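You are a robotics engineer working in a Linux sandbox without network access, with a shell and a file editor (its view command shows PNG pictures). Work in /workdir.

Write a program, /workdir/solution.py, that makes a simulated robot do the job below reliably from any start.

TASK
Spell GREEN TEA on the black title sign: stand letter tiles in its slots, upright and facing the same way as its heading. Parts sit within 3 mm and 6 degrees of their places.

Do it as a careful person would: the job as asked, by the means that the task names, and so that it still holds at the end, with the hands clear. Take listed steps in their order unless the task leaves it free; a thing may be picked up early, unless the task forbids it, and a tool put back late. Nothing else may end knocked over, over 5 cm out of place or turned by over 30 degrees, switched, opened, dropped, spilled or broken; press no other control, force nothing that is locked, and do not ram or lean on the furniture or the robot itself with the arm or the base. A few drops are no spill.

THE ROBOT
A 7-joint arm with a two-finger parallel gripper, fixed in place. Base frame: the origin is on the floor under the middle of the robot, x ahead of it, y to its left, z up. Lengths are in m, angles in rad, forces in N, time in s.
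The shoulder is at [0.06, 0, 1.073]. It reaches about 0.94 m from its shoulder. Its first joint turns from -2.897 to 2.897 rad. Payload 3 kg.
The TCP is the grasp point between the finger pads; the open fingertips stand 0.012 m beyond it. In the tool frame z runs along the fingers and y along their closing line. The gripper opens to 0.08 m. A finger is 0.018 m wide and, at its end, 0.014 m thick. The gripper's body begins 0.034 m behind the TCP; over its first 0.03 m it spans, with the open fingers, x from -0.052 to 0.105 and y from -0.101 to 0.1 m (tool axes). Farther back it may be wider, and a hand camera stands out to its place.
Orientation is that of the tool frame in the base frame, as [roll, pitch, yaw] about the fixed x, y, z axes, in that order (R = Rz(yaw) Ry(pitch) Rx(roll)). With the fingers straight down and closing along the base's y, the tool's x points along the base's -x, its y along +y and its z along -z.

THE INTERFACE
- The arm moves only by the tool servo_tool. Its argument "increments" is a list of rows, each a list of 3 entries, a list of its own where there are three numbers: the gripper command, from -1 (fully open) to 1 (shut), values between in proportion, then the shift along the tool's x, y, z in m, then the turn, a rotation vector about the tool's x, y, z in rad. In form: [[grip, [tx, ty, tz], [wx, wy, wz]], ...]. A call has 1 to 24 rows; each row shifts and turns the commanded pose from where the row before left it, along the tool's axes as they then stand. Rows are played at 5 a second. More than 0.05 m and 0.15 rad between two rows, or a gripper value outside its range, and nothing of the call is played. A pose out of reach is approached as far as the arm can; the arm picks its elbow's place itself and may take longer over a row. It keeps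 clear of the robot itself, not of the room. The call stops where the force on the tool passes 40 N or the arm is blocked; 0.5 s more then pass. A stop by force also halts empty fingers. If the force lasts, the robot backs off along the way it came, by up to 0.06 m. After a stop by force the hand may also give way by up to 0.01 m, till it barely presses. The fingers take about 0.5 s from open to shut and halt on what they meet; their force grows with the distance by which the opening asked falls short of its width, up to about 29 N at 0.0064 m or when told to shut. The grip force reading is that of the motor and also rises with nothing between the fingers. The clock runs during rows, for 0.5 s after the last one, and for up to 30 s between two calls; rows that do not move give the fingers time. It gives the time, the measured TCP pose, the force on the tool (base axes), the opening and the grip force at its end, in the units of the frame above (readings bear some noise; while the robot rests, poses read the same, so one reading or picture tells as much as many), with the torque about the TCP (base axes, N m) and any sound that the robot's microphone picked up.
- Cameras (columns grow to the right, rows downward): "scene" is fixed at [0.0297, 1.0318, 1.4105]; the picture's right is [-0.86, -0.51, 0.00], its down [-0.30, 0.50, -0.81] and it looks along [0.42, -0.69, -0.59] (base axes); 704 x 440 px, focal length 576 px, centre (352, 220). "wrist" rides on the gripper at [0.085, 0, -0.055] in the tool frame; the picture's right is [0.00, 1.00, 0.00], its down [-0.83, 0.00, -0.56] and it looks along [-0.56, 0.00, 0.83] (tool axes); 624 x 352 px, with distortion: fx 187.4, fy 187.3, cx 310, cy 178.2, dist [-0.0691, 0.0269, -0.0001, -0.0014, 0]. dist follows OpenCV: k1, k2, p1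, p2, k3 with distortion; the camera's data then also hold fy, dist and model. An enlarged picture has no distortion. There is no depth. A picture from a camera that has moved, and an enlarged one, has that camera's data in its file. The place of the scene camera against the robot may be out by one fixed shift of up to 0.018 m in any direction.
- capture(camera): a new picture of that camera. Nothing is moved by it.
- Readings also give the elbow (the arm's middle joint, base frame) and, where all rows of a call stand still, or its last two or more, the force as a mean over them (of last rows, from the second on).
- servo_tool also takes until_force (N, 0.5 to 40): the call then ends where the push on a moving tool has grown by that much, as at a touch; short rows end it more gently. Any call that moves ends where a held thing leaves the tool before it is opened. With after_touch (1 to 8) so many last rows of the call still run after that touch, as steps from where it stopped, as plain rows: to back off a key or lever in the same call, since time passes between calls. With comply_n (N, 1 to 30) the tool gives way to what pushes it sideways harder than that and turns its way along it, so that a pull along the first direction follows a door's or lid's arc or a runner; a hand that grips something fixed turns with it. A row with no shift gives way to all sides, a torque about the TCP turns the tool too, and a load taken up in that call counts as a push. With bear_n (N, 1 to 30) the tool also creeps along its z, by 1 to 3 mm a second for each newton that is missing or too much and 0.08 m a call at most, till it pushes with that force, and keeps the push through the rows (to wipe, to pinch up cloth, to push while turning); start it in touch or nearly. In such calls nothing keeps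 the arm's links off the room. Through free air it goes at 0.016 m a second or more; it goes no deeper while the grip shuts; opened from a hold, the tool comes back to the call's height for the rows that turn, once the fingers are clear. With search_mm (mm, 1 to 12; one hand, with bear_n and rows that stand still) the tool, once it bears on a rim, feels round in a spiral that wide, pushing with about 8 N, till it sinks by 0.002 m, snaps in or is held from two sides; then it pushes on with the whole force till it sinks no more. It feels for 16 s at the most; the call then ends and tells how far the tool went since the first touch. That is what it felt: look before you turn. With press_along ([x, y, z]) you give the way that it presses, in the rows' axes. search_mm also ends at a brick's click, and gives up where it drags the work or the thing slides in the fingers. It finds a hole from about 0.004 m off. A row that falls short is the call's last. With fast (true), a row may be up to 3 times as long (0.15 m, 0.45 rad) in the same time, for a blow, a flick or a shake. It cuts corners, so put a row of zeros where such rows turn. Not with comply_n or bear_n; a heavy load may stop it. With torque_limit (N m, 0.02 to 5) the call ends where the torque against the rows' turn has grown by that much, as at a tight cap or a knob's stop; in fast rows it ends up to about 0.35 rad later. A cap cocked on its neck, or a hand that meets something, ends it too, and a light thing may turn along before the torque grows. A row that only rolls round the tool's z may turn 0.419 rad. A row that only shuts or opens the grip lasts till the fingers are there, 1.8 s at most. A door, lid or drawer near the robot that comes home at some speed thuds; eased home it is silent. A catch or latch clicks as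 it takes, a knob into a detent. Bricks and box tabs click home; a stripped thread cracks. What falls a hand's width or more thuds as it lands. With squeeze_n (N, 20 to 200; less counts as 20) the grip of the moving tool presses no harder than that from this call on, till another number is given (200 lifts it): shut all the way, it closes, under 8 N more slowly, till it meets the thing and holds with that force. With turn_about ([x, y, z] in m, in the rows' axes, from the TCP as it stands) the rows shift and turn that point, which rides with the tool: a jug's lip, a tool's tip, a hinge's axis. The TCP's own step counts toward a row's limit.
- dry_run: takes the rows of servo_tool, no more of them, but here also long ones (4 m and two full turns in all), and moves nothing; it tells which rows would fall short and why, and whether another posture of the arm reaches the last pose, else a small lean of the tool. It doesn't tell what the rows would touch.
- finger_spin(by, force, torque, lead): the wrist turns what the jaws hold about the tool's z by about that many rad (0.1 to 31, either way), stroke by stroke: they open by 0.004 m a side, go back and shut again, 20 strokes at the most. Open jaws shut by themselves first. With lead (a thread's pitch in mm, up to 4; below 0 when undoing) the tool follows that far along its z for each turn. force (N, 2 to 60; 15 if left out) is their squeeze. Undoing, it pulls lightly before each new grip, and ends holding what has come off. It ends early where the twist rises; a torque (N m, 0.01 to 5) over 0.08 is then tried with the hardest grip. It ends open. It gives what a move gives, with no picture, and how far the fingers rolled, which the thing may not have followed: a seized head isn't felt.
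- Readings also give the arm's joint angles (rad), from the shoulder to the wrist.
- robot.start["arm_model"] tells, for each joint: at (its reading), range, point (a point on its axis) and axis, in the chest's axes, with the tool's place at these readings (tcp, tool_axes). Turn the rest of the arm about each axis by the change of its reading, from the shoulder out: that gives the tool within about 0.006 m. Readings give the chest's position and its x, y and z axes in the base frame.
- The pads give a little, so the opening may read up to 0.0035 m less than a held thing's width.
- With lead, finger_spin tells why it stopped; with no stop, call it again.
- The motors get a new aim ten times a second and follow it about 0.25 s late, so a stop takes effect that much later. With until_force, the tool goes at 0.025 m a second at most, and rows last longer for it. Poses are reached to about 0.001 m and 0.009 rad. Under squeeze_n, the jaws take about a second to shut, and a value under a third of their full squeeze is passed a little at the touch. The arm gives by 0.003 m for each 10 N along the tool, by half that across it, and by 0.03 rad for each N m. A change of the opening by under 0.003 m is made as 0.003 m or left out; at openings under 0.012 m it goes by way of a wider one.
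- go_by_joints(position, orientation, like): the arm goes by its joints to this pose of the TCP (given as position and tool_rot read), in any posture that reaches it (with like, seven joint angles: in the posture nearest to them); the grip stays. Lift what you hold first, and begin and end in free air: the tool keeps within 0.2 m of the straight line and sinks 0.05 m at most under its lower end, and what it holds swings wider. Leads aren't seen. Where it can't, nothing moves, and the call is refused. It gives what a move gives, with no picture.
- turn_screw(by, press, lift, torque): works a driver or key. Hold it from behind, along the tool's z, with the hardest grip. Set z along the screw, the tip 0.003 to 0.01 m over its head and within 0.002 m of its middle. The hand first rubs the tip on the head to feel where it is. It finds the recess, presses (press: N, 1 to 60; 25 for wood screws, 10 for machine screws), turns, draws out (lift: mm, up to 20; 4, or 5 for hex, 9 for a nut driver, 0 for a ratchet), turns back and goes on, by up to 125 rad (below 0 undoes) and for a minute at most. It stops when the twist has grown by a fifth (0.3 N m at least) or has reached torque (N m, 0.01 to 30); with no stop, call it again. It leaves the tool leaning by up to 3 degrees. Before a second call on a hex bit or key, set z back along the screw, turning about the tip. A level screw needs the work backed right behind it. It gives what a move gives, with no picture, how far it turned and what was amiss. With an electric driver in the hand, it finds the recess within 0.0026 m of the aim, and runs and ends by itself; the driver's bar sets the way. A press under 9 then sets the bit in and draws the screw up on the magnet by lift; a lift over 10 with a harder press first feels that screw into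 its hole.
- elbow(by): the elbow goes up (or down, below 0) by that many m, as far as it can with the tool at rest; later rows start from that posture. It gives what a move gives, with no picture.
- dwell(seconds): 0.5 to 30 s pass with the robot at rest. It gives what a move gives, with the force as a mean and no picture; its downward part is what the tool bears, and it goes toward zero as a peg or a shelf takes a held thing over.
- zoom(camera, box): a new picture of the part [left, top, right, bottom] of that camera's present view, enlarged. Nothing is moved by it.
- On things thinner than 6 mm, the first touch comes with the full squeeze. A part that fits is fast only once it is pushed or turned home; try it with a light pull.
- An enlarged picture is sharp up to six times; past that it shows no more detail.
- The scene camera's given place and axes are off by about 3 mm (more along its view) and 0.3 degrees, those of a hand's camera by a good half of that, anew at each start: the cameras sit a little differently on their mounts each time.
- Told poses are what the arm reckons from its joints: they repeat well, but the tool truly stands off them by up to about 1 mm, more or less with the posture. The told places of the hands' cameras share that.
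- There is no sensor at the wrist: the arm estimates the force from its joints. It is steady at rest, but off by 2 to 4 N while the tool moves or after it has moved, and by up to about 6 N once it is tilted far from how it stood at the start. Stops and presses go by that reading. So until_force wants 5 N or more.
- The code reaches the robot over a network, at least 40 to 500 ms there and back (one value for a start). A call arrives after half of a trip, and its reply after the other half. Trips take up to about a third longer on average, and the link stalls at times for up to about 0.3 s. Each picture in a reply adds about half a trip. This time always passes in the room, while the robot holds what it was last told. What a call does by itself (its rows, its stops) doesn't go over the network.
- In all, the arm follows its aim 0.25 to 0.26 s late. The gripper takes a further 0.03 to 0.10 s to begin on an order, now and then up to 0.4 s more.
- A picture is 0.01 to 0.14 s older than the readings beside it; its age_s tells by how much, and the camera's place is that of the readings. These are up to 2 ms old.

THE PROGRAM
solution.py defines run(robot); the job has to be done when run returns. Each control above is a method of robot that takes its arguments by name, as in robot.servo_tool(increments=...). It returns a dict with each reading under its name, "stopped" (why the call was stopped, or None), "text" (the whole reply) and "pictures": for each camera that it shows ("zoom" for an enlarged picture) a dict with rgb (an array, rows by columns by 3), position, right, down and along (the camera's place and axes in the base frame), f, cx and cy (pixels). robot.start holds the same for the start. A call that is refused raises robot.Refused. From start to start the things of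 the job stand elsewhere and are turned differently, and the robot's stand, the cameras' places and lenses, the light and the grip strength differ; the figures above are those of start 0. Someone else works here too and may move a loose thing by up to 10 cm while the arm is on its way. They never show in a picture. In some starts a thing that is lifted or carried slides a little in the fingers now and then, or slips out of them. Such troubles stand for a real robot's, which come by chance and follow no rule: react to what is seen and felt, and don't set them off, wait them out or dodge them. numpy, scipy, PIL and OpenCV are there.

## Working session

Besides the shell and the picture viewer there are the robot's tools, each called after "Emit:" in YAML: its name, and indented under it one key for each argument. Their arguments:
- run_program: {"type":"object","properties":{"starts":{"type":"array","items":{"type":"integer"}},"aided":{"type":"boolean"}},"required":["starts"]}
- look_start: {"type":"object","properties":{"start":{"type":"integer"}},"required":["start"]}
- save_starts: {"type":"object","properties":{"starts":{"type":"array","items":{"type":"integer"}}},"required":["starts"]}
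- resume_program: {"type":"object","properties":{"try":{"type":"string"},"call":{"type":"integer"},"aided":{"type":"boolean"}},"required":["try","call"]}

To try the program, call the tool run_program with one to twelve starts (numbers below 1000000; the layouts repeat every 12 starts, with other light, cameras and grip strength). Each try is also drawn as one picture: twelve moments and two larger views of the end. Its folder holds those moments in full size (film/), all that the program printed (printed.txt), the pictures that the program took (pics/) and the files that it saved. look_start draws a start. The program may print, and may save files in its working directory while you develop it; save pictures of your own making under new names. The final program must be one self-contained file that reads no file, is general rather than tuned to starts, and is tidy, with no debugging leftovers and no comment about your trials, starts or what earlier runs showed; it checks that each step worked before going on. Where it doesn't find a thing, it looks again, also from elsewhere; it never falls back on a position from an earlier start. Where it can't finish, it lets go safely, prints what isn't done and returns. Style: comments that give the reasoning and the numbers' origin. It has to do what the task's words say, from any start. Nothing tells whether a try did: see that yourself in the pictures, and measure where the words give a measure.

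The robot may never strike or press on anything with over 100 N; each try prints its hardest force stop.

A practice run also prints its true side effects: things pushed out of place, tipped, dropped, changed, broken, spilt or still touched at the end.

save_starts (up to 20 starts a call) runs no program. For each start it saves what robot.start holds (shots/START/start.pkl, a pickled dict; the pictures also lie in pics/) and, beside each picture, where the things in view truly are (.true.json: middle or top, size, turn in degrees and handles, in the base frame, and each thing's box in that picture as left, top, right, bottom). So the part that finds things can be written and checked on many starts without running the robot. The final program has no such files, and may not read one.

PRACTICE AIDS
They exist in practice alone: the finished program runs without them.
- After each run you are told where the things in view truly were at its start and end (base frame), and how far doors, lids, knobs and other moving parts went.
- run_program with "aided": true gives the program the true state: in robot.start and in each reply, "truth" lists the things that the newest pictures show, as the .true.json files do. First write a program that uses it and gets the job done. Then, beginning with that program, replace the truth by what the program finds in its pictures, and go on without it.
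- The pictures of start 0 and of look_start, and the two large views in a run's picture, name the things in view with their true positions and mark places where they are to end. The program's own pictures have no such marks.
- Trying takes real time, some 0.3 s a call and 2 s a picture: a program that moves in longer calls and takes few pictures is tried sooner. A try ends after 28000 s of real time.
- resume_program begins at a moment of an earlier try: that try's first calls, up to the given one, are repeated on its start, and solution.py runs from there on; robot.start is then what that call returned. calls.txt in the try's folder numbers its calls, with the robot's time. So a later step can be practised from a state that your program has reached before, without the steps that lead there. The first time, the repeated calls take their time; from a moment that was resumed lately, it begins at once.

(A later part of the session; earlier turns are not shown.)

```bash
cd /workdir && cat src/3_arm.py src/4_scene.py
```

```text
# ---------------------------------------------------------------- the arm

SHOULDER = np.array([0.06, 0.0, 1.073])
# From the arm model: the wrist's middle lies this far behind the TCP and beside the
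# tool's axis, and comes no farther from the shoulder than this.
WRIST_BEHIND, WRIST_BESIDE, WRIST_REACH = 0.207, 0.088, 0.719
# The last joint's range; it reads zero where the tool's x points at the robot.
ROLL_LOW, ROLL_HIGH = -3.648, 2.077
FULL_OPENING = 0.08
FINGERTIP = 0.012       # beyond the TCP


class Surprise(Exception):
    """A step did not go as planned, so what is known of the counter may be out of date."""


def azimuth(point):
    return np.arctan2(point[1] - SHOULDER[1], point[0] - SHOULDER[0])


def radius(point):
    return np.linalg.norm((point - SHOULDER)[:2])


def hanging(position, heading, tilt=(0, 0, 0)):
    """A tool that points down with its x along the heading, then tilted by a rotation vector."""
    return frame(position) @ turn(*tilt) @ turn(z=heading) @ turn(x=np.pi)


def outward_tilt(bearing, angle):
    """The tilt that swings the fingers away from the robot."""
    return angle * np.array([np.sin(bearing), -np.cos(bearing), 0])


def tilt_and_roll(tool):
    """The tool's tilt from hanging, and about what the last joint reads there."""
    axis = np.cross(-UP, tool[:3, 2])
    tilt = unit(axis) * np.arctan2(np.linalg.norm(axis), -tool[2, 2])
    roll = azimuth(tool[:3, 3]) + np.pi - yaw_of(turn(*-tilt) @ tool)
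    cut = (ROLL_LOW + ROLL_HIGH) / 2 - np.pi
    return tilt, (roll - cut) % (2 * np.pi) + cut


def spare_reach(tool):
    x, y, z = apply(inverse(tool), SHOULDER)
    return WRIST_REACH - np.hypot(z + WRIST_BEHIND, np.hypot(x, y) - WRIST_BESIDE)


def spare_roll(tool):
    roll = tilt_and_roll(tool)[1]
    return min(roll - ROLL_LOW, ROLL_HIGH - roll)


def reachable(tool, spare=0.003):
    """Swinging the elbow aside adds a little to the last joint's range, but not at full stretch."""
    reach = spare_reach(tool)
    return reach > spare and spare_roll(tool) > (-0.1 if reach > 0.04 else 0.1)


def within_reach(tool):
    """The pose, drawn towards the robot if it is near the end of the arm's reach."""
    inward = frame(0.005 * unit((SHOULDER - tool[:3, 3]) * (1, 1, 0)))
    while spare_reach(tool) < 0.008 and radius(tool[:3, 3]) > 0.3:
        tool = inward @ tool
    return tool


def path(start, goal, step, angle):
    """Poses on the straight way to the goal. The tool turns the way round that the last joint allows."""
    ends = []
    for tool in (start, goal):
        tilt, roll = tilt_and_roll(tool)
        ends.append(np.concatenate([tool[:3, 3], [azimuth(tool[:3, 3]) + np.pi - roll], tilt]))
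    way = ends[1] - ends[0]
    count = int(max(np.linalg.norm(way[:3]) / step, (abs(way[3]) + np.linalg.norm(way[4:])) / angle)) + 1
    return [hanging(v[:3], v[3], v[4:]) for v in np.linspace(ends[0], ends[1], count + 1)[1:]]


def spanning(tool, low, high):
    low, high = np.array(low), np.array(high)
    return Box(tool @ frame((low + high) / 2), np.abs(high - low) / 2)


def fingers(tool, opening):
    """Each finger's tip as the data give it, and its thicker shank as the wrist camera shows it."""
    boxes = []
    for side in (-1, 1):
        pad = side * opening / 2
        boxes.append(spanning(tool, (-0.009, pad, -0.007), (0.009, pad + side * 0.014, FINGERTIP)))
        boxes.append(spanning(tool, (-0.011, pad, -0.034), (0.011, pad + side * 0.026, -0.007)))
    return boxes


def hand_body(tool):
    """The gripper's body with the camera, as the data give it, and the wrist behind it."""
    return [spanning(tool, (-0.052, -0.101, -0.11), (0.105, 0.101, -0.034)),
            spanning(tool, (-0.06, -0.06, -0.25), (0.06, 0.06, -0.11))]


class Arm:
    """Moves the tool between poses and takes pictures with the camera on it."""

    def __init__(self, robot):
        self.robot, self.command = robot, -1.0
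        self.held = None            # the frame, in the tool's, of the tile that it holds
        self.note(robot.start)
        self.aim = self.pose        # rows count from the commanded pose, not from the measured one
        data = robot.start["pictures"]["wrist"]
        self.mount = inverse(self.pose) @ camera_frame(data)
        self.lens = np.array([[data["f"], 0, data["cx"]], [0, data["fy"], data["cy"]], [0, 0, 1]])
        self.distortion, self.size = np.array(data["dist"], float), np.array(data["rgb"].shape[1::-1])

    def note(self, reply):
        self.pose = frame(reply["position"], Rotation.from_euler("xyz", reply["tool_rot"]).as_matrix())
        self.opening, self.joints = reply["grip_width"], reply["joint angles"]
        return reply

    def rows(self, goals, step, angle):
        poses = [self.aim]
        for goal in goals:
            poses += path(poses[-1], goal, step, angle)
        steps = [inverse(a) @ b for a, b in zip(poses, poses[1:])]
        return [[self.command, s[:3, 3].tolist(), rotation_vector(s).tolist()] for s in steps]

    def still(self):
        return [[self.command, [0, 0, 0], [0, 0, 0]]]

    def can_reach(self, *goals):
        rows = self.rows(goals, 0.3, 0.7)
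        return len(rows) > 24 or "short" not in self.robot.dry_run(increments=rows)["text"]

    def attempt(self, *goals, step=0.04, angle=0.13, touch=None):
        """Goes through the goals and tells whether it got to the last; with touch, that force ends the move."""
        rows = self.rows(goals, step, angle) + self.still()
        guard = {"until_force": touch} if touch else {}
        for first in range(0, len(rows), 24):
            stopped = self.note(self.robot.servo_tool(increments=rows[first:first + 24], **guard))["stopped"]
            if stopped:
                break
        # Friction in the joints leaves the tool up to 1.5 mm and 0.01 rad off its aim.
        distance, turned = apart(self.pose, goals[-1])
        arrived = not stopped and distance < 0.008 and turned < 0.05
        self.aim = goals[-1] if arrived and distance < 0.002 and turned < 0.015 else self.pose
        if self.held is not None and self.opening < TILE_HALF[1]:
            self.held = None
            raise Surprise("the tile slipped out of the fingers")
        return arrived

    def move(self, *goals, **how):
        if not self.attempt(*goals, **how):
            raise Surprise("the arm was stopped on its way")

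    def raise_elbow(self):
        """The arm lets its elbow stray sideways a little with every turn; the third joint shows by how much."""
        if abs(self.joints[2]) > 0.2:
            self.note(self.robot.elbow(by=0.2))

    def grip(self, opening):
        self.command = float(np.clip(1 - 2 * opening / FULL_OPENING, -1, 1))
        self.note(self.robot.servo_tool(increments=self.still()))

    def pixels(self, tool, points):
        """Where the points lie in the camera's whole picture when the tool stands so."""
        seen = apply(inverse(tool @ self.mount), points)
        seen[:, 2] = np.maximum(seen[:, 2], 0.45 * np.hypot(seen[:, 0], seen[:, 1]) + 1e-6)
        return cv2.projectPoints(seen, np.zeros(3), np.zeros(3), self.lens, self.distortion)[0][:, 0]

    def sees(self, tool, points):
        """Whether the points lie in the picture, above the fingers, which begin at row 225."""
        pixels = self.pixels(tool, points)
        return (pixels > (20, 3)).all() and (pixels < (self.size[0] - 20, 222)).all()

    def picture(self, box):
        """An enlarged picture of that box of pixels, with the hand and what it holds masked."""
        box = np.clip(np.reshape(box, (2, 2)), 0, self.size).astype(int).ravel().tolist()
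        picture = Picture(self.robot.zoom(camera="wrist", box=box)["pictures"]["zoom"])
        tool = self.tool_in(picture)
        masked = fingers(tool, self.opening) + [spanning(tool, (-0.033, -0.101, -0.05), (0.033, 0.101, -0.034))]
        for part in masked + ([] if self.held is None else [Tile(tool @ self.held)]):
            picture.open &= ~picture.silhouette(part.corners(0.003))
        return picture

    def picture_of(self, points):
        pixels = self.pixels(self.pose, points)
        return self.picture([pixels.min(0), pixels.max(0)])

    def tool_in(self, picture):
        return picture.camera @ inverse(self.mount)


# ---------------------------------------------------------------- what is known of the counter

class Scene:
    """The sign and the tiles as boxes, and a map of the counter for all else."""

    def __init__(self):
        self.sign, self.tiles = None, []
        self.filled = set()             # the slots that hold their tile
        self.grid = Grid((-1.0, -1.05), (1.1, 1.05), 0.005)
        self.cells = np.dstack([self.grid.points(), np.full(self.grid.shape, COUNTER_Z + RACK_FLOOR)])
        self.bare = np.zeros(self.grid.shape, bool)

    @property
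    def empty(self):
        return [slot for slot in range(len(WORD)) if slot not in self.filled]

    def seated(self, slot):
        return Tile(self.sign.seat(slot), self.sign.top)

    def sign_boxes(self):
        return [self.sign] + [self.seated(slot) for slot in self.filled] if self.sign else []

    def boxes(self, without=None):
        return [box for box in self.sign_boxes() + self.tiles if box is not without]

    def merge(self, found, pictures):
        """Puts newly found tiles in place of the old ones there, drops those seen to be gone, and reads."""
        for old in list(self.tiles):
            heir = min(found, key=lambda tile: apart(tile.pose, old.pose)[0], default=None)
            moved = apart(heir.pose, old.pose)[0] if heir else np.inf
            if moved < 0.012:
                heir.succeed(old)
            whiteness = whiteness_of(old, pictures, self.sign_boxes())
            if moved < 0.025 or whiteness is not None and whiteness < 0.6:
                self.tiles.remove(old)
        self.tiles += found
        for tile in found:
            read(tile, pictures, self.boxes(tile))

    def chart(self, pictures):
        """Updates the map. Glass shows the counter through it, so a bare cell must look bare in most pictures."""
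        grid, hits, sights, covered = self.grid, 0, 0, 0
        for picture in pictures:
            clear = picture.open.copy()
            for box in self.boxes():
                clear &= ~picture.silhouette(box.corners(0.005))
            hits = hits + picture.plan(picture.counter & clear, grid, COUNTER_Z)
            sights = sights + picture.plan(clear, grid, COUNTER_Z)
            covered = covered + picture.plan(picture.open, grid, COUNTER_Z)
        near_rack, near_loose = np.zeros((2, *grid.shape), bool)
        for box in self.boxes():
            if isinstance(box, Tile) and box.racked:
                near_rack |= box.distance(self.cells) < 0.06
            else:
                near_loose |= box.distance(self.cells) < 0.04
        # What only the sign or a loose tile hides counts as bare: those two are kept clear of as boxes.
        bare = np.where(sights > 0.5, hits > 0.6 * sights, near_loose)
        self.bare = np.where(covered > 0.5, bare, self.bare)
        solid = np.argwhere(ndimage.binary_opening(self.bare, iterations=4))[:, ::-1].astype(np.int32)
        if not len(solid):
            raise Surprise("the counter is not in view")
        counter = cv2.fillConvexPoly(np.zeros(grid.shape, np.uint8), cv2.convexHull(solid), 1) > 0
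        # Behind the counter's visible part anything may stand; in front of it there is only air.
        behind = np.linalg.norm(self.cells[..., :2] - SHOULDER[:2], axis=-1) > 0.85
        blocked = ndimage.binary_opening(~self.bare & (counter | behind))
        self.inset = grid.step * ndimage.distance_transform_edt(counter)
        self.room = grid.step * ndimage.distance_transform_edt(~blocked)
        self.from_clutter = grid.step * ndimage.distance_transform_edt(~blocked | near_rack)

    def crowding(self, tool):
        """How far the hand's body reaches over things of unknown height, from 0 to 1."""
        points = apply(tool, lattice((-0.05, 0.105, 7), (-0.1, 0.1, 9), (-0.05, -0.05, 1)))
        return np.clip(1 - self.grid.lookup(self.from_clutter, points) / 0.04, 0, 1).mean()


class Obstacles:
    """Boxes that the hand is to keep clear of, in the scene's map."""

    def __init__(self, scene, boxes):
        self.scene, self.boxes = scene, boxes
        self.points = np.vstack([np.zeros((0, 3))] + [box.edge_points() for box in boxes])

    def gap(self, parts):
        """The least distance of these parts from the boxes, from the counter and from the racks."""
        corners = np.vstack([part.corners() for part in parts])
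        floor = COUNTER_Z + RACK_TOP * (self.scene.grid.lookup(self.scene.room, corners) == 0)
        gaps = [(corners[:, 2] - floor).min()]
        near = self.points[np.linalg.norm(self.points - parts[0].centre, axis=1) < 0.22]
        if len(near):
            gaps += [part.distance(near).min() for part in parts]
            gaps += [box.distance(corners).min() for box in self.boxes]
        return min(gaps)

    def effort(self, tool, opening):
        """The cost of having the hand there: infinite if it cannot be, and more the closer it gets to that."""
        if not reachable(tool):
            return np.inf
        gap = self.gap(fingers(tool, opening) + hand_body(tool))
        if gap < 0.001:
            return np.inf
        return (max(0, 1 - gap / 0.006) + 0.6 * max(0, 1 - spare_reach(tool) / 0.02)
                + 0.3 * max(0, 1 - spare_roll(tool) / 0.2) + 3 * self.scene.crowding(tool))


# ---------------------------------------------------------------- choosing grips, views and places

# held is the tile's frame in the tool's; tool and opening are how the hand stands before it shuts.
Grip = collections.namedtuple("Grip", "cost held tool opening width")
FACES, EDGES = 1, 0         # the tile's axis along which the fingers close
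RELEASE = 0.014             # how much wider than a tile the fingers open to let go


def rest_frame(tile, closing):
    """The tile's own axes, renamed so that z is the upward one and y the closing one, and the half sizes."""
    up = np.abs(tile.pose[2, :3]).argmax()
    y, z = np.eye(3)[closing], np.eye(3)[up] * np.sign(tile.pose[2, up])
    axes = np.column_stack([np.cross(y, z), y, z])
    return frame(axes=axes), np.abs(axes.T) @ TILE_HALF


def grips_on(tile, closing, leans):
    """Ways to take the tile from above, plainest first.

    The tool may lean about the closing line. To reach farther it may also tip the tile
    as it shuts: by 0.1 rad in a rack, which is the play of its slots, or by 0.3 on the counter.
    """
    rest, half = rest_frame(tile, closing)
    deepest = min(0.011, 2 * half[2] - FINGERTIP - 0.0025)
    tips = [0.0]
    if closing == FACES and spare_reach(hanging(tile.centre, 0)) < 0.02:
        tips += [-0.1, 0.1] + ([-0.2, 0.2, -0.3, 0.3] if tile.rim == COUNTER_Z else [])
    foot, grips = rest @ shift(z=-half[2]), []
    for tip, lean, along, higher in itertools.product(tips, leans, (0, -1, 1, -1.7, 1.7), (0, 0.003)):
        tipped = tile.pose @ foot @ turn(x=tip) @ inverse(foot)
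        aside = np.sign(along) * min(abs(along) * (half[0] - 0.01), half[0] - 0.004)
        grasp = rest @ shift(aside, 0, half[2] - deepest + higher) @ turn(y=lean) @ turn(x=np.pi)
        for flip, play in itertools.product((0, np.pi), (0.01, 0.006)):
            cost = 2 * abs(lean) + 4 * abs(tip) + 0.3 * abs(along) + 100 * higher + 100 * (0.01 - play)
            opening = 2 * (half[1] + play + 2 * half[2] * abs(tip))
            tool = grasp @ turn(z=flip)
            grips.append(Grip(cost, inverse(tool), tipped @ tool, min(opening, FULL_OPENING), 2 * half[1]))
    return sorted(grips, key=lambda grip: grip.cost)


def plan_transfer(scene, tile, grips, goals, least=np.inf):
    """The best grip and goal, costing under least, for which the hand fits at both ends, or None.

    Each goal is a cost and a frame for the tile; grips and goals come cheapest first.
    """
    obstacles, best = Obstacles(scene, scene.boxes(tile)), None
    for grip in grips:
        if grip.cost >= least:
            break
        taking = grip.cost + obstacles.effort(grip.tool, grip.opening)
        for cost, goal in goals:
            if taking + cost >= least:
                break
            cost += taking + obstacles.effort(goal @ inverse(grip.held), grip.width + RELEASE)
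            if cost < least:
                best, least = (grip, goal), cost
    return best


def parking_places(scene, near, down):
    """Frames for a tile on bare counter in easy reach, with its direction down facing down, nearest first."""
    spots = scene.grid.points()[::8, ::8].reshape(-1, 2)
    spots = np.column_stack([spots, np.full(len(spots), COUNTER_Z + np.abs(down) @ TILE_HALF)])
    room = np.min([scene.grid.lookup(scene.room, spots), scene.grid.lookup(scene.inset, spots) - 0.01]
                  + [box.distance(spots) for box in scene.boxes()], axis=0)
    easy = (room > 0.045) & (np.linalg.norm((spots - SHOULDER)[:, :2], axis=1) < 0.76)
    costs = np.linalg.norm(spots[easy] - near, axis=1) + 10 * np.maximum(0, 0.08 - room[easy])
    resting = frame(axes=Rotation.align_vectors([-UP], [down])[0].as_matrix())
    return [(costs[k], standing(*spots[easy][k], yaw) @ resting)
            for k in np.argsort(costs)[:12] for yaw in np.arange(12) * np.pi / 6]


def plan_views(scene, arm, tile):
    """Two tool poses that show the tile from both sides, or failing that from the near side, or None.

    Both have the same orientation, so that the error of the camera's mount is the same in both.
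    The camera stands abreast of the tile, where it sees through the gaps to its neighbours.
    """
    thin = FACES if abs(tile.pose[2, FACES]) < 0.7 else EDGES
    far_side = np.sign(tile.pose[:3, thin] @ (tile.centre - SHOULDER))
    across = unit(far_side * tile.pose[:3, thin] * (1, 1, 0))
    along = np.cross(across, UP)
    one_sided = 5.0 if tile.letter is None and -far_side in tile.blank else 0.8
    pairs = [(0.0, -0.09, 0.09), (0.3, -0.09, 0.06), (one_sided, -0.1, 0.0), (one_sided + 0.3, -0.13, -0.05)]
    roll, options = tilt_and_roll(arm.aim)[1], []
    for eighth, angle in itertools.product(range(8), (0.0, 0.25, 0.5)):
        tool = hanging(tile.centre, np.arctan2(along[1], along[0]) + eighth * np.pi / 4,
                       outward_tilt(azimuth(tile.centre), angle))
        turning = 0.05 * abs(tilt_and_roll(tool)[1] - roll) + 2 * angle + 0.5 * (eighth % 4 > 0)
        for (cost, *offsets), aside in itertools.product(pairs, (-0.025, 0.025, -0.06, 0.06)):
            eyes = [tile.centre + offset * across + aside * along + 0.18 * UP for offset in offsets]
            poses = [frame(eye - tool[:3, :3] @ arm.mount[:3, 3], tool[:3, :3]) for eye in eyes]
            options.append((turning + cost + 15 * abs(aside), poses))
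    best, least = None, np.inf
    for cost, poses in sorted(options, key=lambda option: option[0]):
        if cost < least and all(spare_reach(tool) > 0.008 and spare_roll(tool) > 0.2
                                and arm.sees(tool, tile.corners(0.008)) for tool in poses):
            cost += 3 * sum(scene.crowding(tool) for tool in poses)
            if cost < least:
                best, least = poses, cost
    return best and sorted(best, key=lambda tool: apart(tool, arm.aim)[0])


# A hanging tool has 0.02 m of reach to spare at this distance from the first joint's axis.
EASY_RADIUS = 0.787


def far_slots(sign_pose, slots):
    return [slot for slot in slots if radius(apply(sign_pose, (SLOT_X[slot], 0, 0))) > EASY_RADIUS + 0.008]


def work_places(scene, slots, limit):
    """Frames for the sign on bare counter with these slots within the limit, least motion first."""
    sign, moves = scene.sign, lattice((-0.24, 0.24, 25), (-0.24, 0.24, 25), (-1.2, 1.2, 25))
    yaws = yaw_of(sign.pose) + moves[:, 2]

    def line(xs):
        ways = np.column_stack([np.cos(yaws), np.sin(yaws)])
        return (sign.centre[:2] + moves[:, :2])[:, None] + np.asarray(xs)[:, None] * ways[:, None]

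    good = np.linalg.norm(line(SLOT_X[slots]) - SHOULDER[:2], axis=-1).max(1) < limit
    good &= scene.grid.lookup(scene.room, line(np.linspace(-0.18, 0.18, 19))).min(1) > SIGN_HALF[1] + 0.015
    good &= scene.grid.lookup(scene.inset, line([-0.15, 0.15])).min(1) > SIGN_HALF[1]
    motion = np.linalg.norm(moves[:, :2], axis=1) + 0.15 * np.abs(moves[:, 2])
    return [standing(*sign.centre[:2] + moves[k, :2], sign.centre[2], yaws[k])
            for k in np.argsort(motion) if good[k]]


def plan_slide(scene, goals, to_fill):
    """The sign's frame in the tool's and the first of the goals to which it can be slid so, or None.

    The fingers take the sign across its width, 11 mm down its sides; the hand's body then passes
    over the loose tiles. The grip must leave room for the slots to fill, as it is used to slide back.
    """
    sign, loose = scene.sign, Obstacles(scene, scene.tiles)
    on_sign = Obstacles(scene, [scene.seated(slot) for slot in scene.filled | set(to_fill)])
    handles = [shift(x, 0, SIGN_HALF[2] + 0.001) @ turn(x=np.pi) @ turn(z=flip)
               for x in sorted(np.linspace(-0.18, 0.18, 19), key=abs) for flip in (0, np.pi)]
    handles = [handle for handle in handles if spare_roll(sign.pose @ handle) > 0.2
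               and all(near.effort(sign.pose @ handle, FULL_OPENING) < 1.0 for near in (on_sign, loose))]
    rim = Sign(np.eye(4)).edge_points()
    rim = rim[rim[:, 2] > 0]

    def room(pose):
        points = apply(pose, rim)
        return min([scene.grid.lookup(scene.room, points).min()] + [t.distance(points).min() for t in scene.tiles])

    for goal, handle in itertools.product(goals[:150], handles[:6]):
        start, end = sign.pose @ handle, goal @ handle
        turning = abs(tilt_and_roll(end)[1] - tilt_and_roll(start)[1])
        if spare_reach(end) < 0.015 or spare_roll(end) < 0.2 or turning > 2.0:
            continue
        # On the way it may come as close to things as it stands at either end.
        least = min(0.012, room(sign.pose) - 0.003, room(goal) - 0.003)
        way = path(start, end, 0.015, 0.05)
        if all(room(tool @ inverse(handle)) >= least and loose.effort(tool, FULL_OPENING) < np.inf for tool in way):
            return inverse(handle), goal
    return None


DRAW = 0.038        # a rack may be drawn this far and still count as in its place, which is within 0.05


def rack_mates(scene, tile):
    """The tiles in the same rack: its rows are 0.076 apart and 0.094 long."""
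    return [other for other in scene.tiles if other.racked and apart(other.pose, tile.pose)[0] < 0.135]


def plan_draw(scene, tile):
    """A shift that brings the tile's rack nearer, and the loose tiles in its way; None if there is no room."""
    rack = np.min([mate.distance(scene.cells) for mate in rack_mates(scene, tile)], axis=0) < 0.1
    parts = ndimage.label(rack & (scene.room == 0))[0]
    rack = parts == max(1, scene.grid.lookup(parts, tile.centre))
    plans = []
    for swerve in (0.0, -0.3, 0.3, -0.6, 0.6):
        bearing = azimuth(tile.centre) + np.pi + swerve
        way = DRAW * np.array([np.cos(bearing), np.sin(bearing), 0])
        swept = np.vstack([scene.cells[rack] + share * way for share in (0.5, 1.0)])
        free = scene.grid.lookup(rack | (scene.room > 0), swept) & (scene.grid.lookup(scene.inset, swept) > 0)
        if free.mean() > 0.98 and scene.sign.distance(swept).min() > 0.002:
            plans.append((way, [t for t in scene.tiles if not t.racked and t.distance(swept).min() < 0.006]))
    return min(plans, key=lambda plan: len(plan[1]), default=None)
```

```bash
cd /workdir && cat src/5_job.py
```

```text
# ---------------------------------------------------------------- the job

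TRAVEL_Z = 0.95                 # of the TCP: a held tile's foot then passes 0.02 m over the seated ones
WIDE = (110, 0, 510, 225)       # the part of the wrist picture above the fingers
TOUCH = 9.0                     # safely over the 2 to 6 N by which the force reading is off
LEANS = 0.09 * np.arange(-6, 7)


class Job:
    def __init__(self, robot):
        self.robot, self.arm, self.scene = robot, Arm(robot), Scene()
        self.home = None        # where the sign belongs, while it is slid nearer
        self.carried = None     # the tile last taken
        self.surveys = 0

    # ------------------------------------------------ moving

    def travel(self, goal):
        """Up, across and down. A tilted hand hangs lower at one corner, so it goes higher."""
        ends = (self.arm.aim, goal)
        height = TRAVEL_Z + 0.12 * min(0.6, max(np.linalg.norm(tilt_and_roll(tool)[0]) for tool in ends))
        raised = [within_reach(shift(z=height - tool[2, 3]) @ tool) if tool[2, 3] < height else tool for tool in ends]
        self.arm.move(*raised, goal)
        self.arm.raise_elbow()

    def close_on(self, tool, opening, width):
        """Lowers the open fingers round a thing and shuts them; what they then hold must be that wide."""
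        arm = self.arm
        above = within_reach(shift(z=0.035) @ tool)
        if not arm.can_reach(within_reach(shift(z=0.1) @ tool), above, tool):
            raise Surprise("the grip is out of reach")
        arm.grip(opening)
        self.travel(above)
        if not arm.attempt(tool, step=0.005, touch=TOUCH):
            arm.move(above)
            raise Surprise("the fingers met something on their way down")
        arm.grip(0.0)
        if abs(arm.opening - width) > 0.0035:
            arm.grip(opening)
            arm.move(above)
            raise Surprise("the fingers did not close on what they should")

    def let_go(self):
        """Opens just enough to clear the neighbours, and backs off along the fingers."""
        arm = self.arm
        arm.held = None
        arm.grip(arm.opening + RELEASE)
        arm.move(within_reach(arm.aim @ shift(z=-0.035)), step=0.015)

    # ------------------------------------------------ looking

    def scan(self, poses):
        """Wide pictures from these poses, and the corners of the part of the counter that they show."""
        pictures = []
        for pose in min(poses, poses[::-1], key=lambda order: apart(order[0], self.arm.aim)[0]):
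            self.travel(pose)
            pictures.append(self.arm.picture(WIDE))
        eyes = np.array([picture.eye[:2] for picture in pictures])
        return pictures, eyes.min(0) - 0.45, eyes.max(0) + 0.45

    def take_stock(self, pictures, low, high):
        scene = self.scene
        scene.merge(find_standing_tiles(pictures, low, high, scene.sign_boxes()), pictures)
        scene.chart(pictures)

    def locate_sign(self, pictures, low, high):
        """Finds the sign anew, and takes the slots off the list whose tiles are no longer in them."""
        scene = self.scene
        sign = find_sign(pictures, low, high, scene.empty, scene.sign)
        if sign is None:
            raise Surprise("the sign is not to be seen")
        scene.sign = sign
        for slot in list(scene.filled):
            whiteness = whiteness_of(scene.seated(slot), pictures)
            if whiteness is not None and whiteness < 0.6:
                scene.filled.remove(slot)

    def survey(self):
        """Looks over the counter from an arc along its front, from other places each time."""
        grid, scene_picture = self.scene.grid, Picture(self.robot.start["pictures"]["scene"])
        counter = ndimage.binary_opening(scene_picture.plan(scene_picture.counter, grid, COUNTER_Z) > 0.5, iterations=4)
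        x, y = (grid.points()[counter] - SHOULDER[:2]).T
        near = np.hypot(x, y) < 0.9
        first, last = np.percentile(np.arctan2(y, x)[near], (1, 99)) if near.any() else (-1.5, 1.5)
        edge = np.hypot(x, y).min(initial=0.6)
        wider, farther = ((0.1, 0.09), (0.25, 0.14), (0.4, 0.03))[self.surveys % 3]
        self.surveys += 1
        distance = np.clip(edge + farther, 0.45, 0.7)
        bearings = np.linspace(first - wider, last + wider, int((last - first + 2 * wider) * distance / 0.16) + 2)
        # From 0.32 m up and tilted a little, the camera sees from right below itself to 0.45 m beyond.
        stations = [hanging((SHOULDER[0] + distance * np.cos(b), distance * np.sin(b), COUNTER_Z + 0.32),
                            b + np.pi, outward_tilt(b, 0.1)) for b in bearings]
        view = self.scan(stations)
        self.locate_sign(*view)
        self.take_stock(*view)

    def look_around(self, point):
        """Wide pictures of the counter about this point, from three places on its near side."""
        poses = []
        for swing in (-0.2, 0.0, 0.2):
            bearing, distance = azimuth(point) + swing, min(radius(point) - 0.06, 0.74)
            position = (SHOULDER[0] + distance * np.cos(bearing), distance * np.sin(bearing), COUNTER_Z + 0.27)
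            poses.append(hanging(position, bearing + np.pi - 2 * swing))
        return self.scan(poses)

    def inspect(self, tile):
        """Measures and reads the tile from close by, and gives it as it is known then."""
        scene, arm = self.scene, self.arm
        tile.looks += 1
        poses = plan_views(scene, arm, tile)
        if poses is None:
            raise Surprise("a tile cannot be looked at from close by")
        pictures = []
        for pose in poses:
            self.travel(pose)
            pictures.append(arm.picture_of(tile.corners(0.018)))
        low, high = tile.centre[:2] - 0.05, tile.centre[:2] + 0.05
        found = find_standing_tiles(pictures, low, high, scene.sign_boxes(), scene.tiles)
        seen = min(found, key=lambda other: apart(other.pose, tile.pose)[0], default=None)
        if seen is None or apart(seen.pose, tile.pose)[0] > 0.02:
            raise Surprise("a tile is not where it was")
        seen.succeed(tile)
        scene.tiles[scene.tiles.index(tile)] = seen
        read(seen, pictures, scene.boxes(seen))
        return seen

    def measure_sign(self, tool, x):
        """Measures the sign about x from two places beside this pose of the tool."""
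        scene, arm = self.scene, self.arm
        poses = [frame(aside * scene.sign.pose[:3, 1]) @ tool for aside in (0.045, -0.045, 0.09, -0.09)]
        poses = [pose for pose in poses if spare_reach(pose) > 0.005][:2]
        if len(poses) < 2:
            raise Surprise("the sign cannot be looked at from close by")
        stretch = Box(scene.sign.pose @ shift(x), np.array([0.075, 0.045, 0.018]))
        pictures = []
        for pose in sorted(poses, key=lambda pose: apart(pose, arm.aim)[0]):
            self.travel(pose)
            pictures.append(arm.picture_of(stretch.corners()))
        sign, others = Sign(scene.sign.pose), scene.boxes(scene.sign)
        spread = [0.01, 0.01, 0.005, LEVEL, LEVEL, 0.05]
        fit_sign(sign, pictures, [], others, spread, (0.012, 0.006), MOUNT_SLACK)
        share = fit_sign(sign, pictures, scene.empty, others, spread, (0.008, 0.004, 0.002, 0.001, 0.001))
        if share < 0.6 or apart(sign.pose, scene.sign.pose)[0] > 0.02:
            raise Surprise("the sign is not where it was")
        scene.sign = sign

    def measure_held(self):
        """Measures how the tile sits in the fingers. It can shift along the pads and turn about their closing line."""
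        arm = self.arm
        picture = arm.picture_of(Tile(arm.pose @ arm.held).corners(0.008))
        picture.open[:] = True
        tool = arm.tool_in(picture)
        others = self.scene.tiles + [self.scene.seated(slot) for slot in self.scene.filled] + fingers(tool, arm.opening)
        spread = np.concatenate([[0.005] * 3, np.where(np.abs(arm.held[1, :3]) > 0.9, 0.2, 0.005)])
        for slid in (0.0, -0.2, 0.2, -0.5, 0.5):
            tile = Tile(tool @ turn(y=slid) @ arm.held, -np.inf)
            if fit_tile(tile, [picture], others, spread, (0.007, 0.004, 0.002, 0.001, 0.0005)) > 0.7:
                arm.held = inverse(tool) @ tile.pose
                return
        raise Surprise("the tile in the fingers cannot be made out")

    # ------------------------------------------------ tiles

    def take(self, tile, grip):
        arm = self.arm
        self.close_on(grip.tool, grip.opening, grip.width)
        # A tipped tile leaves its slot along its own length.
        taken = grip.tool @ grip.held
        out = frame(0.015 * (taken[:3, 2] if tile.upright else UP))
        arm.held, self.carried = grip.held, tile
        self.scene.tiles.remove(tile)
        if not arm.attempt(out @ arm.aim, step=0.005, touch=2 * TOUCH):
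            self.let_go()
            raise Surprise("the tile did not come free")

    def set_down(self, goal):
        """Stands the held tile on the counter in this frame."""
        arm, tile = self.arm, self.carried
        self.travel(within_reach(shift(z=0.1) @ goal @ inverse(arm.held)))
        self.measure_held()
        tool = goal @ inverse(arm.held)
        self.travel(shift(z=0.01) @ tool)
        # Camera and arm place the foot to 3 mm, so it is sent that far into the counter and stopped by the touch.
        arm.attempt(shift(z=-0.003) @ tool, step=0.002, touch=6.0)
        if arm.pose[2, 3] > tool[2, 3] + 0.005:
            raise Surprise("the tile met something above the counter")
        self.let_go()
        tile.pose, tile.rim, tile.looks = goal, COUNTER_Z, 0
        self.scene.tiles.append(tile)

    def put_aside(self):
        """Sets the held tile down on bare counter, as nearly upright as the grip allows."""
        arm, scene = self.arm, self.scene
        obstacles, pose = Obstacles(scene, scene.boxes()), arm.pose @ arm.held
        ways = np.vstack([np.eye(3), -np.eye(3)])
        for down in sorted(ways, key=lambda way: (way[2] >= 0, pose[2, :3] @ way)):
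            for _, goal in parking_places(scene, pose[:3, 3], down):
                if obstacles.effort(goal @ inverse(arm.held), arm.opening + RELEASE) < 1.0:
                    return self.set_down(goal)
        raise Surprise("there is no place to put the tile down")

    def lower_into(self, slot, nudge):
        """Lowers the held tile into the slot and tells whether it went all the way."""
        arm, sign = self.arm, self.scene.sign
        seated = frame(sign.pose[:3, :2] @ nudge) @ sign.seat(slot) @ inverse(arm.held)
        foot, offset = apply(arm.held, (0, 0, -TILE_HALF[2])), np.zeros(3)
        self.travel(shift(z=SLOT_DEPTH + 0.022) @ seated)
        # The joints' friction leaves an error that stays the same while they keep turning the same way.
        # So it is read and taken out on the way down.
        for clearance in (0.012, 0.007, 0.003):
            wanted = shift(z=SLOT_DEPTH + clearance) @ seated
            arm.move(frame(offset) @ wanted, step=0.005)
            offset += apply(wanted, foot) - apply(arm.pose, foot)
        arm.attempt(frame(offset) @ shift(z=-0.001) @ seated, step=0.002, touch=TOUCH + 3)
        if arm.pose[2, 3] < seated[2, 3] + 0.003:
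            return True
        arm.move(shift(z=0.015) @ arm.aim, step=0.005)
        return False

    def seat(self, slot):
        """Stands the held tile in the slot; puts it aside for a new grip if that does not work."""
        arm, scene = self.arm, self.scene
        for nudge in ((0, 0), (0, 0), (0.0008, 0), (-0.0008, 0)):
            self.measure_sign(shift(z=0.085) @ scene.sign.seat(slot) @ inverse(arm.held), SLOT_X[slot])
            self.measure_held()
            tool = scene.sign.seat(slot) @ inverse(arm.held)
            if Obstacles(scene, scene.boxes()).effort(tool, arm.opening + RELEASE) == np.inf:
                break
            if self.lower_into(slot, nudge):
                self.let_go()
                return self.check_seated(slot)
        self.put_aside()

    def check_seated(self, slot):
        """Looks at the tile just let go, from the front if the arm reaches there."""
        scene, arm, tile = self.scene, self.arm, self.scene.seated(slot)
        above = frame(tile.centre + 0.125 * UP, arm.aim[:3, :3])
        poses = [frame(side * 0.08 * tile.pose[:3, 1]) @ above for side in (-1, 1)]
        self.travel(next((pose for pose in poses if spare_reach(pose) > 0.005), within_reach(above)))
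        pictures = [arm.picture_of(tile.corners(0.012))]
        if (whiteness_of(tile, pictures) or 0.0) < 0.9:
            raise Surprise("the tile does not stand in its slot")
        scene.filled.add(slot)

    def bring_nearer(self, tile):
        """Draws the tile's rack towards the robot by another tile in it, after moving on what stands in its way."""
        scene = self.scene
        plan, mates = plan_draw(scene, tile), rack_mates(scene, tile)
        if plan is None:
            return False
        way, in_the_way = plan
        if in_the_way:
            loose = self.inspect(in_the_way[0])
            goals = parking_places(scene, loose.centre, -UP) if (loose.letter or "?") in WORD else []
            goals = goals or [(0.0, frame(1.15 * way) @ standing(*loose.centre[:2], COUNTER_Z + TILE_HALF[2],
                                                                 yaw_of(loose.pose)))]
            return self.move_tile(loose, grips_on(loose, FACES, LEANS), goals)
        handle = self.inspect(min(mates, key=lambda mate: radius(mate.centre)))
        plan = plan_transfer(scene, handle, grips_on(handle, FACES, [0.0]), [(0.0, handle.pose)])
        if plan is None:
            return False
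        self.close_on(plan[0].tool, plan[0].opening, plan[0].width)
        self.arm.attempt(frame(way) @ self.arm.aim, step=0.003, touch=TOUCH + 3)
        drawn = frame((self.arm.pose - plan[0].tool)[:3, 3] * (1, 1, 0))
        for mate in rack_mates(scene, tile):
            mate.pose, mate.drawn = drawn @ mate.pose, True
        self.let_go()
        self.take_stock(*self.look_around(tile.centre))
        return True

    def move_tile(self, tile, grips, goals):
        plan = plan_transfer(self.scene, tile, grips, goals)
        if plan:
            self.take(tile, plan[0])
            self.set_down(plan[1])
        return plan is not None

    def work_on(self, slot):
        """Takes the next step towards filling the slot, and tells whether there was one."""
        scene = self.scene
        # Tiles that read right come first, then unread ones, then those only read from afar.
        tiles = [tile for tile in scene.tiles if tile.looks < (6 if tile.letter == WORD[slot] else
                                                               2 if tile.letter is None else 1)]
        if not tiles:
            return False
        tile = self.inspect(min(tiles, key=lambda t: (t.letter != WORD[slot], t.letter is not None, t.looks,
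                                                      radius(t.centre))))
        if tile.letter != WORD[slot]:
            return True
        grips = grips_on(tile, FACES, LEANS)
        plan = plan_transfer(scene, tile, grips, [(0.0, scene.sign.seat(slot))], 2.5)
        if plan:
            self.take(tile, plan[0])
            self.seat(slot)
            return True
        if tile.racked and not tile.drawn and spare_reach(hanging(tile.centre, 0)) < -0.01 and self.bring_nearer(tile):
            tile.looks -= 1
            return True
        grips = sorted(grips + grips_on(tile, EDGES, LEANS), key=lambda grip: grip.cost)
        return self.move_tile(tile, grips, parking_places(scene, tile.centre, -UP))

    # ------------------------------------------------ the sign

    def slide_sign(self, goals, to_fill):
        """Slides the sign to the first of the goals that it can; tells whether there was such a one."""
        scene, arm = self.scene, self.arm
        plan = plan_slide(scene, goals, to_fill)
        if plan is None:
            return False
        handle, goal = inverse(plan[0]), plan[1]
        self.measure_sign(shift(z=0.115) @ scene.sign.pose @ handle, handle[0, 3])
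        self.home = scene.sign.pose if self.home is None else self.home
        self.close_on(scene.sign.pose @ handle, FULL_OPENING, 2 * SIGN_HALF[1])
        # It slides at 3 N, so much more than that means that it has run into something.
        goal = standing(*goal[:2, 3], scene.sign.centre[2], yaw_of(goal))
        arrived = arm.attempt(goal @ handle, step=0.005, angle=0.02, touch=2 * TOUCH)
        scene.sign = Sign(arm.aim @ inverse(handle))
        self.let_go()
        if not arrived:
            raise Surprise("the sign met something while it slid")
        return True

    def slide_back(self):
        view = self.look_around(self.home[:3, 3])
        self.locate_sign(*view)
        self.take_stock(*view)
        # If something has been put in its place, it goes as far back as there is room.
        way = path(self.home @ turn(x=np.pi), self.scene.sign.pose @ turn(x=np.pi), 0.01, 0.05)
        if not self.slide_sign([self.home] + [pose @ turn(x=np.pi) for pose in way], []):
            raise Surprise("the sign cannot be slid back")
        self.home = None

    # ------------------------------------------------ the whole

    def step(self):
        """Does what is next, and tells whether anything was left to do."""
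        scene = self.scene
        far = far_slots(scene.sign.pose if self.home is None else self.home, scene.empty)
        if self.home is not None and not far:
            self.slide_back()
            return True
        if not scene.empty:
            self.locate_sign(*self.look_around(scene.sign.centre))
            return bool(scene.empty)
        if self.arm.held is None and far_slots(scene.sign.pose, far):
            # A leaning tool can make up for some of the distance, should there be no room for a longer slide.
            for limit in EASY_RADIUS + np.array([0.0, 0.03, 0.06]):
                if max(radius(scene.sign.seat(slot)[:3, 3]) for slot in far) > limit + 0.008:
                    if self.slide_sign(work_places(scene, far, limit), far):
                        return True
        # From far to near, so that the near end stays free to grip the sign by.
        for slot in sorted(far or scene.empty, key=lambda slot: -radius(scene.sign.seat(slot)[:3, 3])):
            if self.arm.held is None:
                if self.work_on(slot):
                    return True
            elif self.carried.letter == WORD[slot]:
                self.seat(slot)
                return True
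        if self.arm.held is None:
            raise Surprise("no tile for the empty slots was found or can be taken")
        self.put_aside()
        return True

    def work(self):
        surprises, sure = 0, False
        while surprises < 20:
            try:
                if not sure and self.arm.held is None:
                    self.survey()
                elif not sure:
                    self.locate_sign(*self.look_around(self.scene.sign.centre))
                sure = True
                if not self.step():
                    return
            except (Surprise, self.robot.Refused) as why:
                print(f"Looking again: {why}.")
                surprises, sure = surprises + 1, False

    def leave(self):
        """Puts down what is still held, returns the sign, and takes the hand away."""
        steps = [self.put_aside] * (self.arm.held is not None) + [self.slide_back] * (self.home is not None)
        for step in steps + [self.withdraw]:
            try:
                step()
            except (Surprise, self.robot.Refused) as why:
                print(f"Not done: {why}.")
        if self.scene.empty:
            print("Not done: no tile in", ", ".join(f"slot {slot + 1} ({WORD[slot]})" for slot in self.scene.empty))
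        else:
            print("GREEN TEA stands on the sign.")

    def withdraw(self):
        bearing = azimuth(self.arm.aim[:3, 3])
        self.travel(hanging((SHOULDER[0] + 0.45 * np.cos(bearing), 0.45 * np.sin(bearing), COUNTER_Z + 0.32),
                            bearing + np.pi))


def run(robot):
    job = Job(robot)
    job.work()
    job.leave()
```

```bash
cd /workdir && cat dev/tail.py dev/lib.py dev/exp_looks.py
```

```text
# ================= development only
import pickle as _pk, time as _tm, traceback as _tb
_LOG=[]; _F=None; _T0=[0.0]
def _say(*a): _F.write('%6.1f '%_T0[0]+' '.join(str(x) for x in a)+'\n'); _F.flush()
def _p(f): return '(%.4f %.4f %.4f yaw %.1f tilt %.1f)'%(*f[:3,3],np.degrees(yaw_of(f)),np.degrees(np.arccos(min(1,abs(f[2,2])))))
def _d(x):
    if isinstance(x,Tile): return 'Tile[%s %s rim %.3f]'%(x.letter or x.blank or '-',_p(x.pose),x.rim)
    if isinstance(x,Grip): return 'Grip[c %.2f %s open %.3f sp %.3f roll %.2f]'%(x.cost,_p(x.tool),x.opening,spare_reach(x.tool),tilt_and_roll(x.tool)[1])
    if isinstance(x,np.ndarray) and x.shape==(4,4): return _p(x)
    if isinstance(x,(list,np.ndarray)) and len(x)>4: return '[%d]'%len(x)
    if isinstance(x,(list,tuple)): return '['+' '.join(_d(y) for y in x)+']'
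    if isinstance(x,float): return '%.4f'%x
    return 'Pic' if isinstance(x,Picture) else str(x)
class _Spy:
    def __init__(s,r): s.r=r; s.start=r.start; s.Refused=r.Refused; s.n=0; s.truth={}; _LOG.append(('start',None,r.start)); s.look(r.start)
    def look(s,rep):
        for t in rep.get('truth',[]) or []:
            old=s.truth.setdefault(t['name'],[])
            near=[o for o in old if np.linalg.norm(np.array(o[0])-t['centre'])<0.003 and abs((o[1]-t['yaw']+180)%360-180)<3]
            if not near:
                if old and t['centre'][2]<0.86: _say('      TRUTH',t['name'],t['centre'],t['yaw'],t.get('tilt'))
                old.append((t['centre'],t['yaw']))
    def __getattr__(s,name):
        def call(**kw):
            rep=getattr(s.r,name)(**kw); s.n+=1; _T0[0]=rep.get('clock',_T0[0]) or _T0[0]
            keep=dict(rep)
            if name=='zoom':
                z=dict(rep['pictures']['zoom']); z['rgb']=None; keep['pictures']={'zoom':z}
            _LOG.append((name,kw,keep)); s.look(rep)
            if 'position' in rep and name!='zoom': _say('      #%d'%s.n,len(kw['increments']) if name=='servo_tool' else name,rep['position'],'F',rep['force'],'w',rep['grip_width'],'q',np.round(rep['joint angles'],2).tolist(),(rep['stopped'] or '')[:110])
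            elif name=='dry_run': _say('      #%d dry'%s.n,rep['text'][:200].replace('\n',' '))
            else: _say('      #%d'%s.n,name,kw)
            return rep
        return call
def _wrap(cls,name,after=None):
    fn=getattr(cls,name)
    def w(self,*a,**k):
        _say('>',name,*[_d(x) for x in a])
        _LOG.append(('mark',name,dict(sign=self.scene.sign and self.scene.sign.pose,filled=set(self.scene.filled),held=self.arm.held,tiles=[dict(t.__dict__) for t in self.scene.tiles])))
        try: r=fn(self,*a,**k)
        except Surprise as e:
            _say('!',name,e); raise
        if r is not None or after: _say('<',name,_d(r) if r is not None else '',after(self) if after else '')
        return r
    setattr(cls,name,w)
for _n in 'survey look_around inspect take set_down put_aside lower_into seat check_seated bring_nearer slide_sign slide_back work_on stand_up'.split():
    if hasattr(Job,_n): _wrap(Job,_n)
_wrap(Job,'measure_sign',lambda j:_p(j.scene.sign.pose))
_wrap(Job,'locate_sign',lambda j:_p(j.scene.sign.pose)+str(j.scene.filled))
_wrap(Job,'measure_held',lambda j:'%s %s'%(np.round(1000*j.arm.held[:3,3],2),np.round(np.degrees(rotation_vector(j.arm.held@turn(*(np.pi*np.eye(3)[0 if j.arm.held[0,0]>0 else 1])))),2)))
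_wrap(Job,'take_stock',lambda j:'\n'+'\n'.join('           '+_d(t) for t in j.scene.tiles))
_fit=fit
def fit(box,pictures,edges,spread,searches,slack=0.0):
    r=_fit(box,pictures,edges,spread,searches,slack)
    if slack==0: _say('   fit',type(box).__name__,'%.2f'%r)
    return r
_run=run
def run(robot):
    global _F
    _F=open('trace.txt','w'); t=_tm.process_time()
    try: _run(_Spy(robot))
    except Exception: print(_tb.format_exc()[-1500:])
    print('clock %.0f cpu %.0f calls %d'%(_T0[0],_tm.process_time()-t,len(_LOG)))
    _pk.dump(_LOG,open('log.pkl','wb'))
import sys,pickle,time,glob,re,os
from PIL import Image
exec(''.join(open(f).read() for f in sorted(glob.glob('/workdir/src/[1-9]_*.py'))))
np.set_printoptions(precision=2,suppress=True,linewidth=200)
class Run:
    def __init__(s,name):
        s.dir='/workdir/runs/'+name; s.log=pickle.load(open(s.dir+'/log.pkl','rb')); s.calls={}; s.marks={}
        files=sorted(glob.glob(s.dir+'/pics/*_zoom.png'),key=lambda f:int(os.path.basename(f).split('_')[0])); n=0; k=0; s.file={}
        for name,kw,rep in s.log[1:]:
            if name=='mark': s.marks.setdefault(n,[]).append((kw,rep)); continue
            n+=1; s.calls[n]=(name,kw,rep)
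            if name=='zoom': s.file[n]=files[k] if k<len(files) else None; k+=1
        s.start=s.log[0][2]
    def zoom(s,camera,box):
        rep=s.calls[s.n][2]; z=dict(rep['pictures']['zoom']); z['rgb']=np.array(Image.open(s.file[s.n]).convert('RGB')); return {'pictures':{'zoom':z}}
    def state(s,n):
        m=[r for k in range(n,-1,-1) for _,r in s.marks.get(k,[])[::-1] if r][0]
        sc=Scene(); sc.filled=set(m['filled']); sc.sign=None if m['sign'] is None else Sign(m['sign'])
        for d in m['tiles']:
            t=Tile(d['pose']); t.__dict__.update(d); sc.tiles.append(t)
        return sc,m['held']
    def pic(s,n,held=None):
        arm=Arm(s); k=n
        while k>0 and s.calls[k][0]!='servo_tool': k-=1
        if k: arm.note(s.calls[k][2])
        arm.held=held; s.n=n; s.arm=arm
        return arm.picture(s.calls[n][1]['box'])
def show(p,boxes=(),marks=(),mask=None):
    im=np.clip(p.rgb*80,0,255).astype(np.uint8)[...,::-1].copy(); im[~p.open]//=2
    if mask is not None: im[mask&~ndimage.binary_erosion(mask)]=(255,128,0)
    for m in [b.outline(p.eye,0.002)[0] for b in boxes]+list(marks):
        for u,v in p.project(m): cv2.circle(im,(int(round(u)),int(round(v))),1,(0,0,255),-1)
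    return im
def save(ims,cols=2,name='/workdir/dev/m.png',scale=1):
    ims=[cv2.resize(i,(624,350)) for i in ims]; ims+=[ims[0]*0]*(-len(ims)%cols)
    cv2.imwrite(name,cv2.resize(np.vstack([np.hstack(ims[i:i+cols]) for i in range(0,len(ims),cols)]),None,fx=scale,fy=scale,interpolation=cv2.INTER_AREA))

def _run(robot):
    job=Job(robot); job.survey()
    for t in sorted(job.scene.tiles,key=lambda t:azimuth(t.centre))[::1]:
        try: job.inspect(t)
        except Surprise as e: pass
```

```bash
cd /workdir && for d in runs/008_*; do echo $d $(grep -c '> inspect' $d/trace.txt) inspects, $(grep -c '^.*! inspect' $d/trace.txt) fails; grep '!' $d/trace.txt | sort -k3 | awk '{$1="";print}' | sort | uniq -c; grep -o 'q \[[^]]*\]' $d/trace.txt | awk -F, '{v=$3<0?-$3:$3; if(v>m)m=v} END{print "max q3",m}'; grep -c elbow $d/trace.txt; tail -1 $d/printed.txt; done; ls runs/008_start24 runs/008_start24/pics | head -30; grep -B1 elbow runs/008_start24/trace.txt | head -20
```

```text
runs/008_start24 12 inspects, 1 fails
      1  ! inspect a tile is not where it was
max q3  0.54
18
clock 113 cpu 6 calls 99
runs/008_start25 12 inspects, 2 fails
      2  ! inspect a tile is not where it was
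max q3 0.81
29
clock 114 cpu 6 calls 112
runs/008_start26 11 inspects, 0 fails
max q3 0.47
4
clock 75 cpu 6 calls 79
runs/008_start27 11 inspects, 1 fails
      1  ! inspect a tile is not where it was
max q3 0.55
14
clock 94 cpu 6 calls 90
runs/008_start31 12 inspects, 1 fails
      1  ! inspect a tile is not where it was
max q3  0.9
15
clock 97 cpu 6 calls 96
runs/008_start32 12 inspects, 0 fails
max q3 0.48
18
clock 103 cpu 7 calls 101
runs/008_start34 9 inspects, 0 fails
max q3  0.61
13
clock 109 cpu 5 calls 80
runs/008_start35 10 inspects, 0 fails
max q3  0.51
13
clock 85 cpu 6 calls 83
runs/008_start24:
calls.txt
film
film.png
log.pkl
pics
printed.txt
solution.py
trace.txt

runs/008_start24/pics:
000_scene.json
000_scene.png
000_wrist.json
000_wrist.png
003_zoom.json
003_zoom.png
006_zoom.json
006_zoom.png
008_zoom.json
008_zoom.png
011_zoom.json
011_zoom.png
013_zoom.json
013_zoom.png
017_zoom.json
017_zoom.png
020_zoom.json
020_zoom.png
024_zoom.json
   3.4       #1 13 [0.6709, -0.1065, 1.1201] F [-2.3, 0.4, -0.6] w 0.0801 q [0.12, 0.14, -0.3, 1.8, 0.04, 1.11, -0.03] 
   4.4       #2 elbow [0.6708, -0.1063, 1.1202] F [-2.2, 0.4, -0.6] w 0.0801 q [0.12, 0.14, -0.3, 1.8, 0.04, 1.11, -0.03] 
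--
  17.5       #12 7 [0.4052, 0.5154, 1.1203] F [-1.7, -0.2, -1.3] w 0.0801 q [0.7, 0.14, 0.3, 1.79, -0.05, 1.12, 0.03] 
  18.6       #13 elbow [0.4054, 0.5152, 1.1203] F [-1.6, -0.3, -1.3] w 0.0801 q [0.7, 0.14, 0.3, 1.79, -0.05, 1.12, 0.03] 
--
  21.2       #15 7 [0.2781, 0.5796, 1.1199] F [-0.1, 1.5, -0.8] w 0.0801 q [0.82, 0.14, 0.42, 1.8, -0.07, 1.11, 0.05] 
  22.3       #16 elbow [0.2781, 0.5796, 1.1199] F [-0.1, 1.6, -0.9] w 0.0801 q [0.82, 0.14, 0.42, 1.8, -0.07, 1.11, 0.05] 
--
  24.9       #18 7 [0.1398, 0.6141, 1.1203] F [-0.7, 0.1, -0.9] w 0.0801 q [0.93, 0.15, 0.54, 1.8, -0.08, 1.11, 0.05] 
  26.0       #19 elbow [0.1397, 0.6141, 1.1204] F [-0.7, 0.2, -0.9] w 0.0801 q [0.93, 0.15, 0.54, 1.8, -0.08, 1.11, 0.05] 
--
  64.3       #42 4 [0.739, 0.4004, 0.9621] F [-0.3, 0.3, -0.1] w 0.0801 q [0.35, 1.01, 0.38, 0.82, -0.33, 1.36, -1.66] 
  65.4       #43 elbow [0.7391, 0.4004, 0.9622] F [-0.4, 0.4, -0.2] w 0.0801 q [0.35, 1.01, 0.38, 0.82, -0.33, 1.36, -1.66] 
--
  68.0       #45 7 [0.6275, 0.3002, 0.9624] F [0.3, 1.1, -0.8] w 0.0801 q [0.07, 0.44, 0.47, 1.81, -0.24, 0.95, -1.67] 
  69.1       #46 elbow [0.6278, 0.3003, 0.9627] F [0.6, 1.1, -0.6] w 0.0801 q [0.07, 0.44, 0.47, 1.81, -0.24, 0.95, -1.67] 
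--
  73.6       #48 16 [0.3453, 0.7002, 0.9627] F [-1.2, 0.7, 1.9] w 0.0801 q [0.86, 0.85, 0.52, 1.16, -0.41, 1.23, -0.91] 
  74.8       #49 elbow [0.3455, 0.7, 0.9629] F [-2.1, 0.1, 1.7] w 0.0801 q [0.96, 0.82, 0.35, 1.17, -0.27, 1.21, -0.97] 
```

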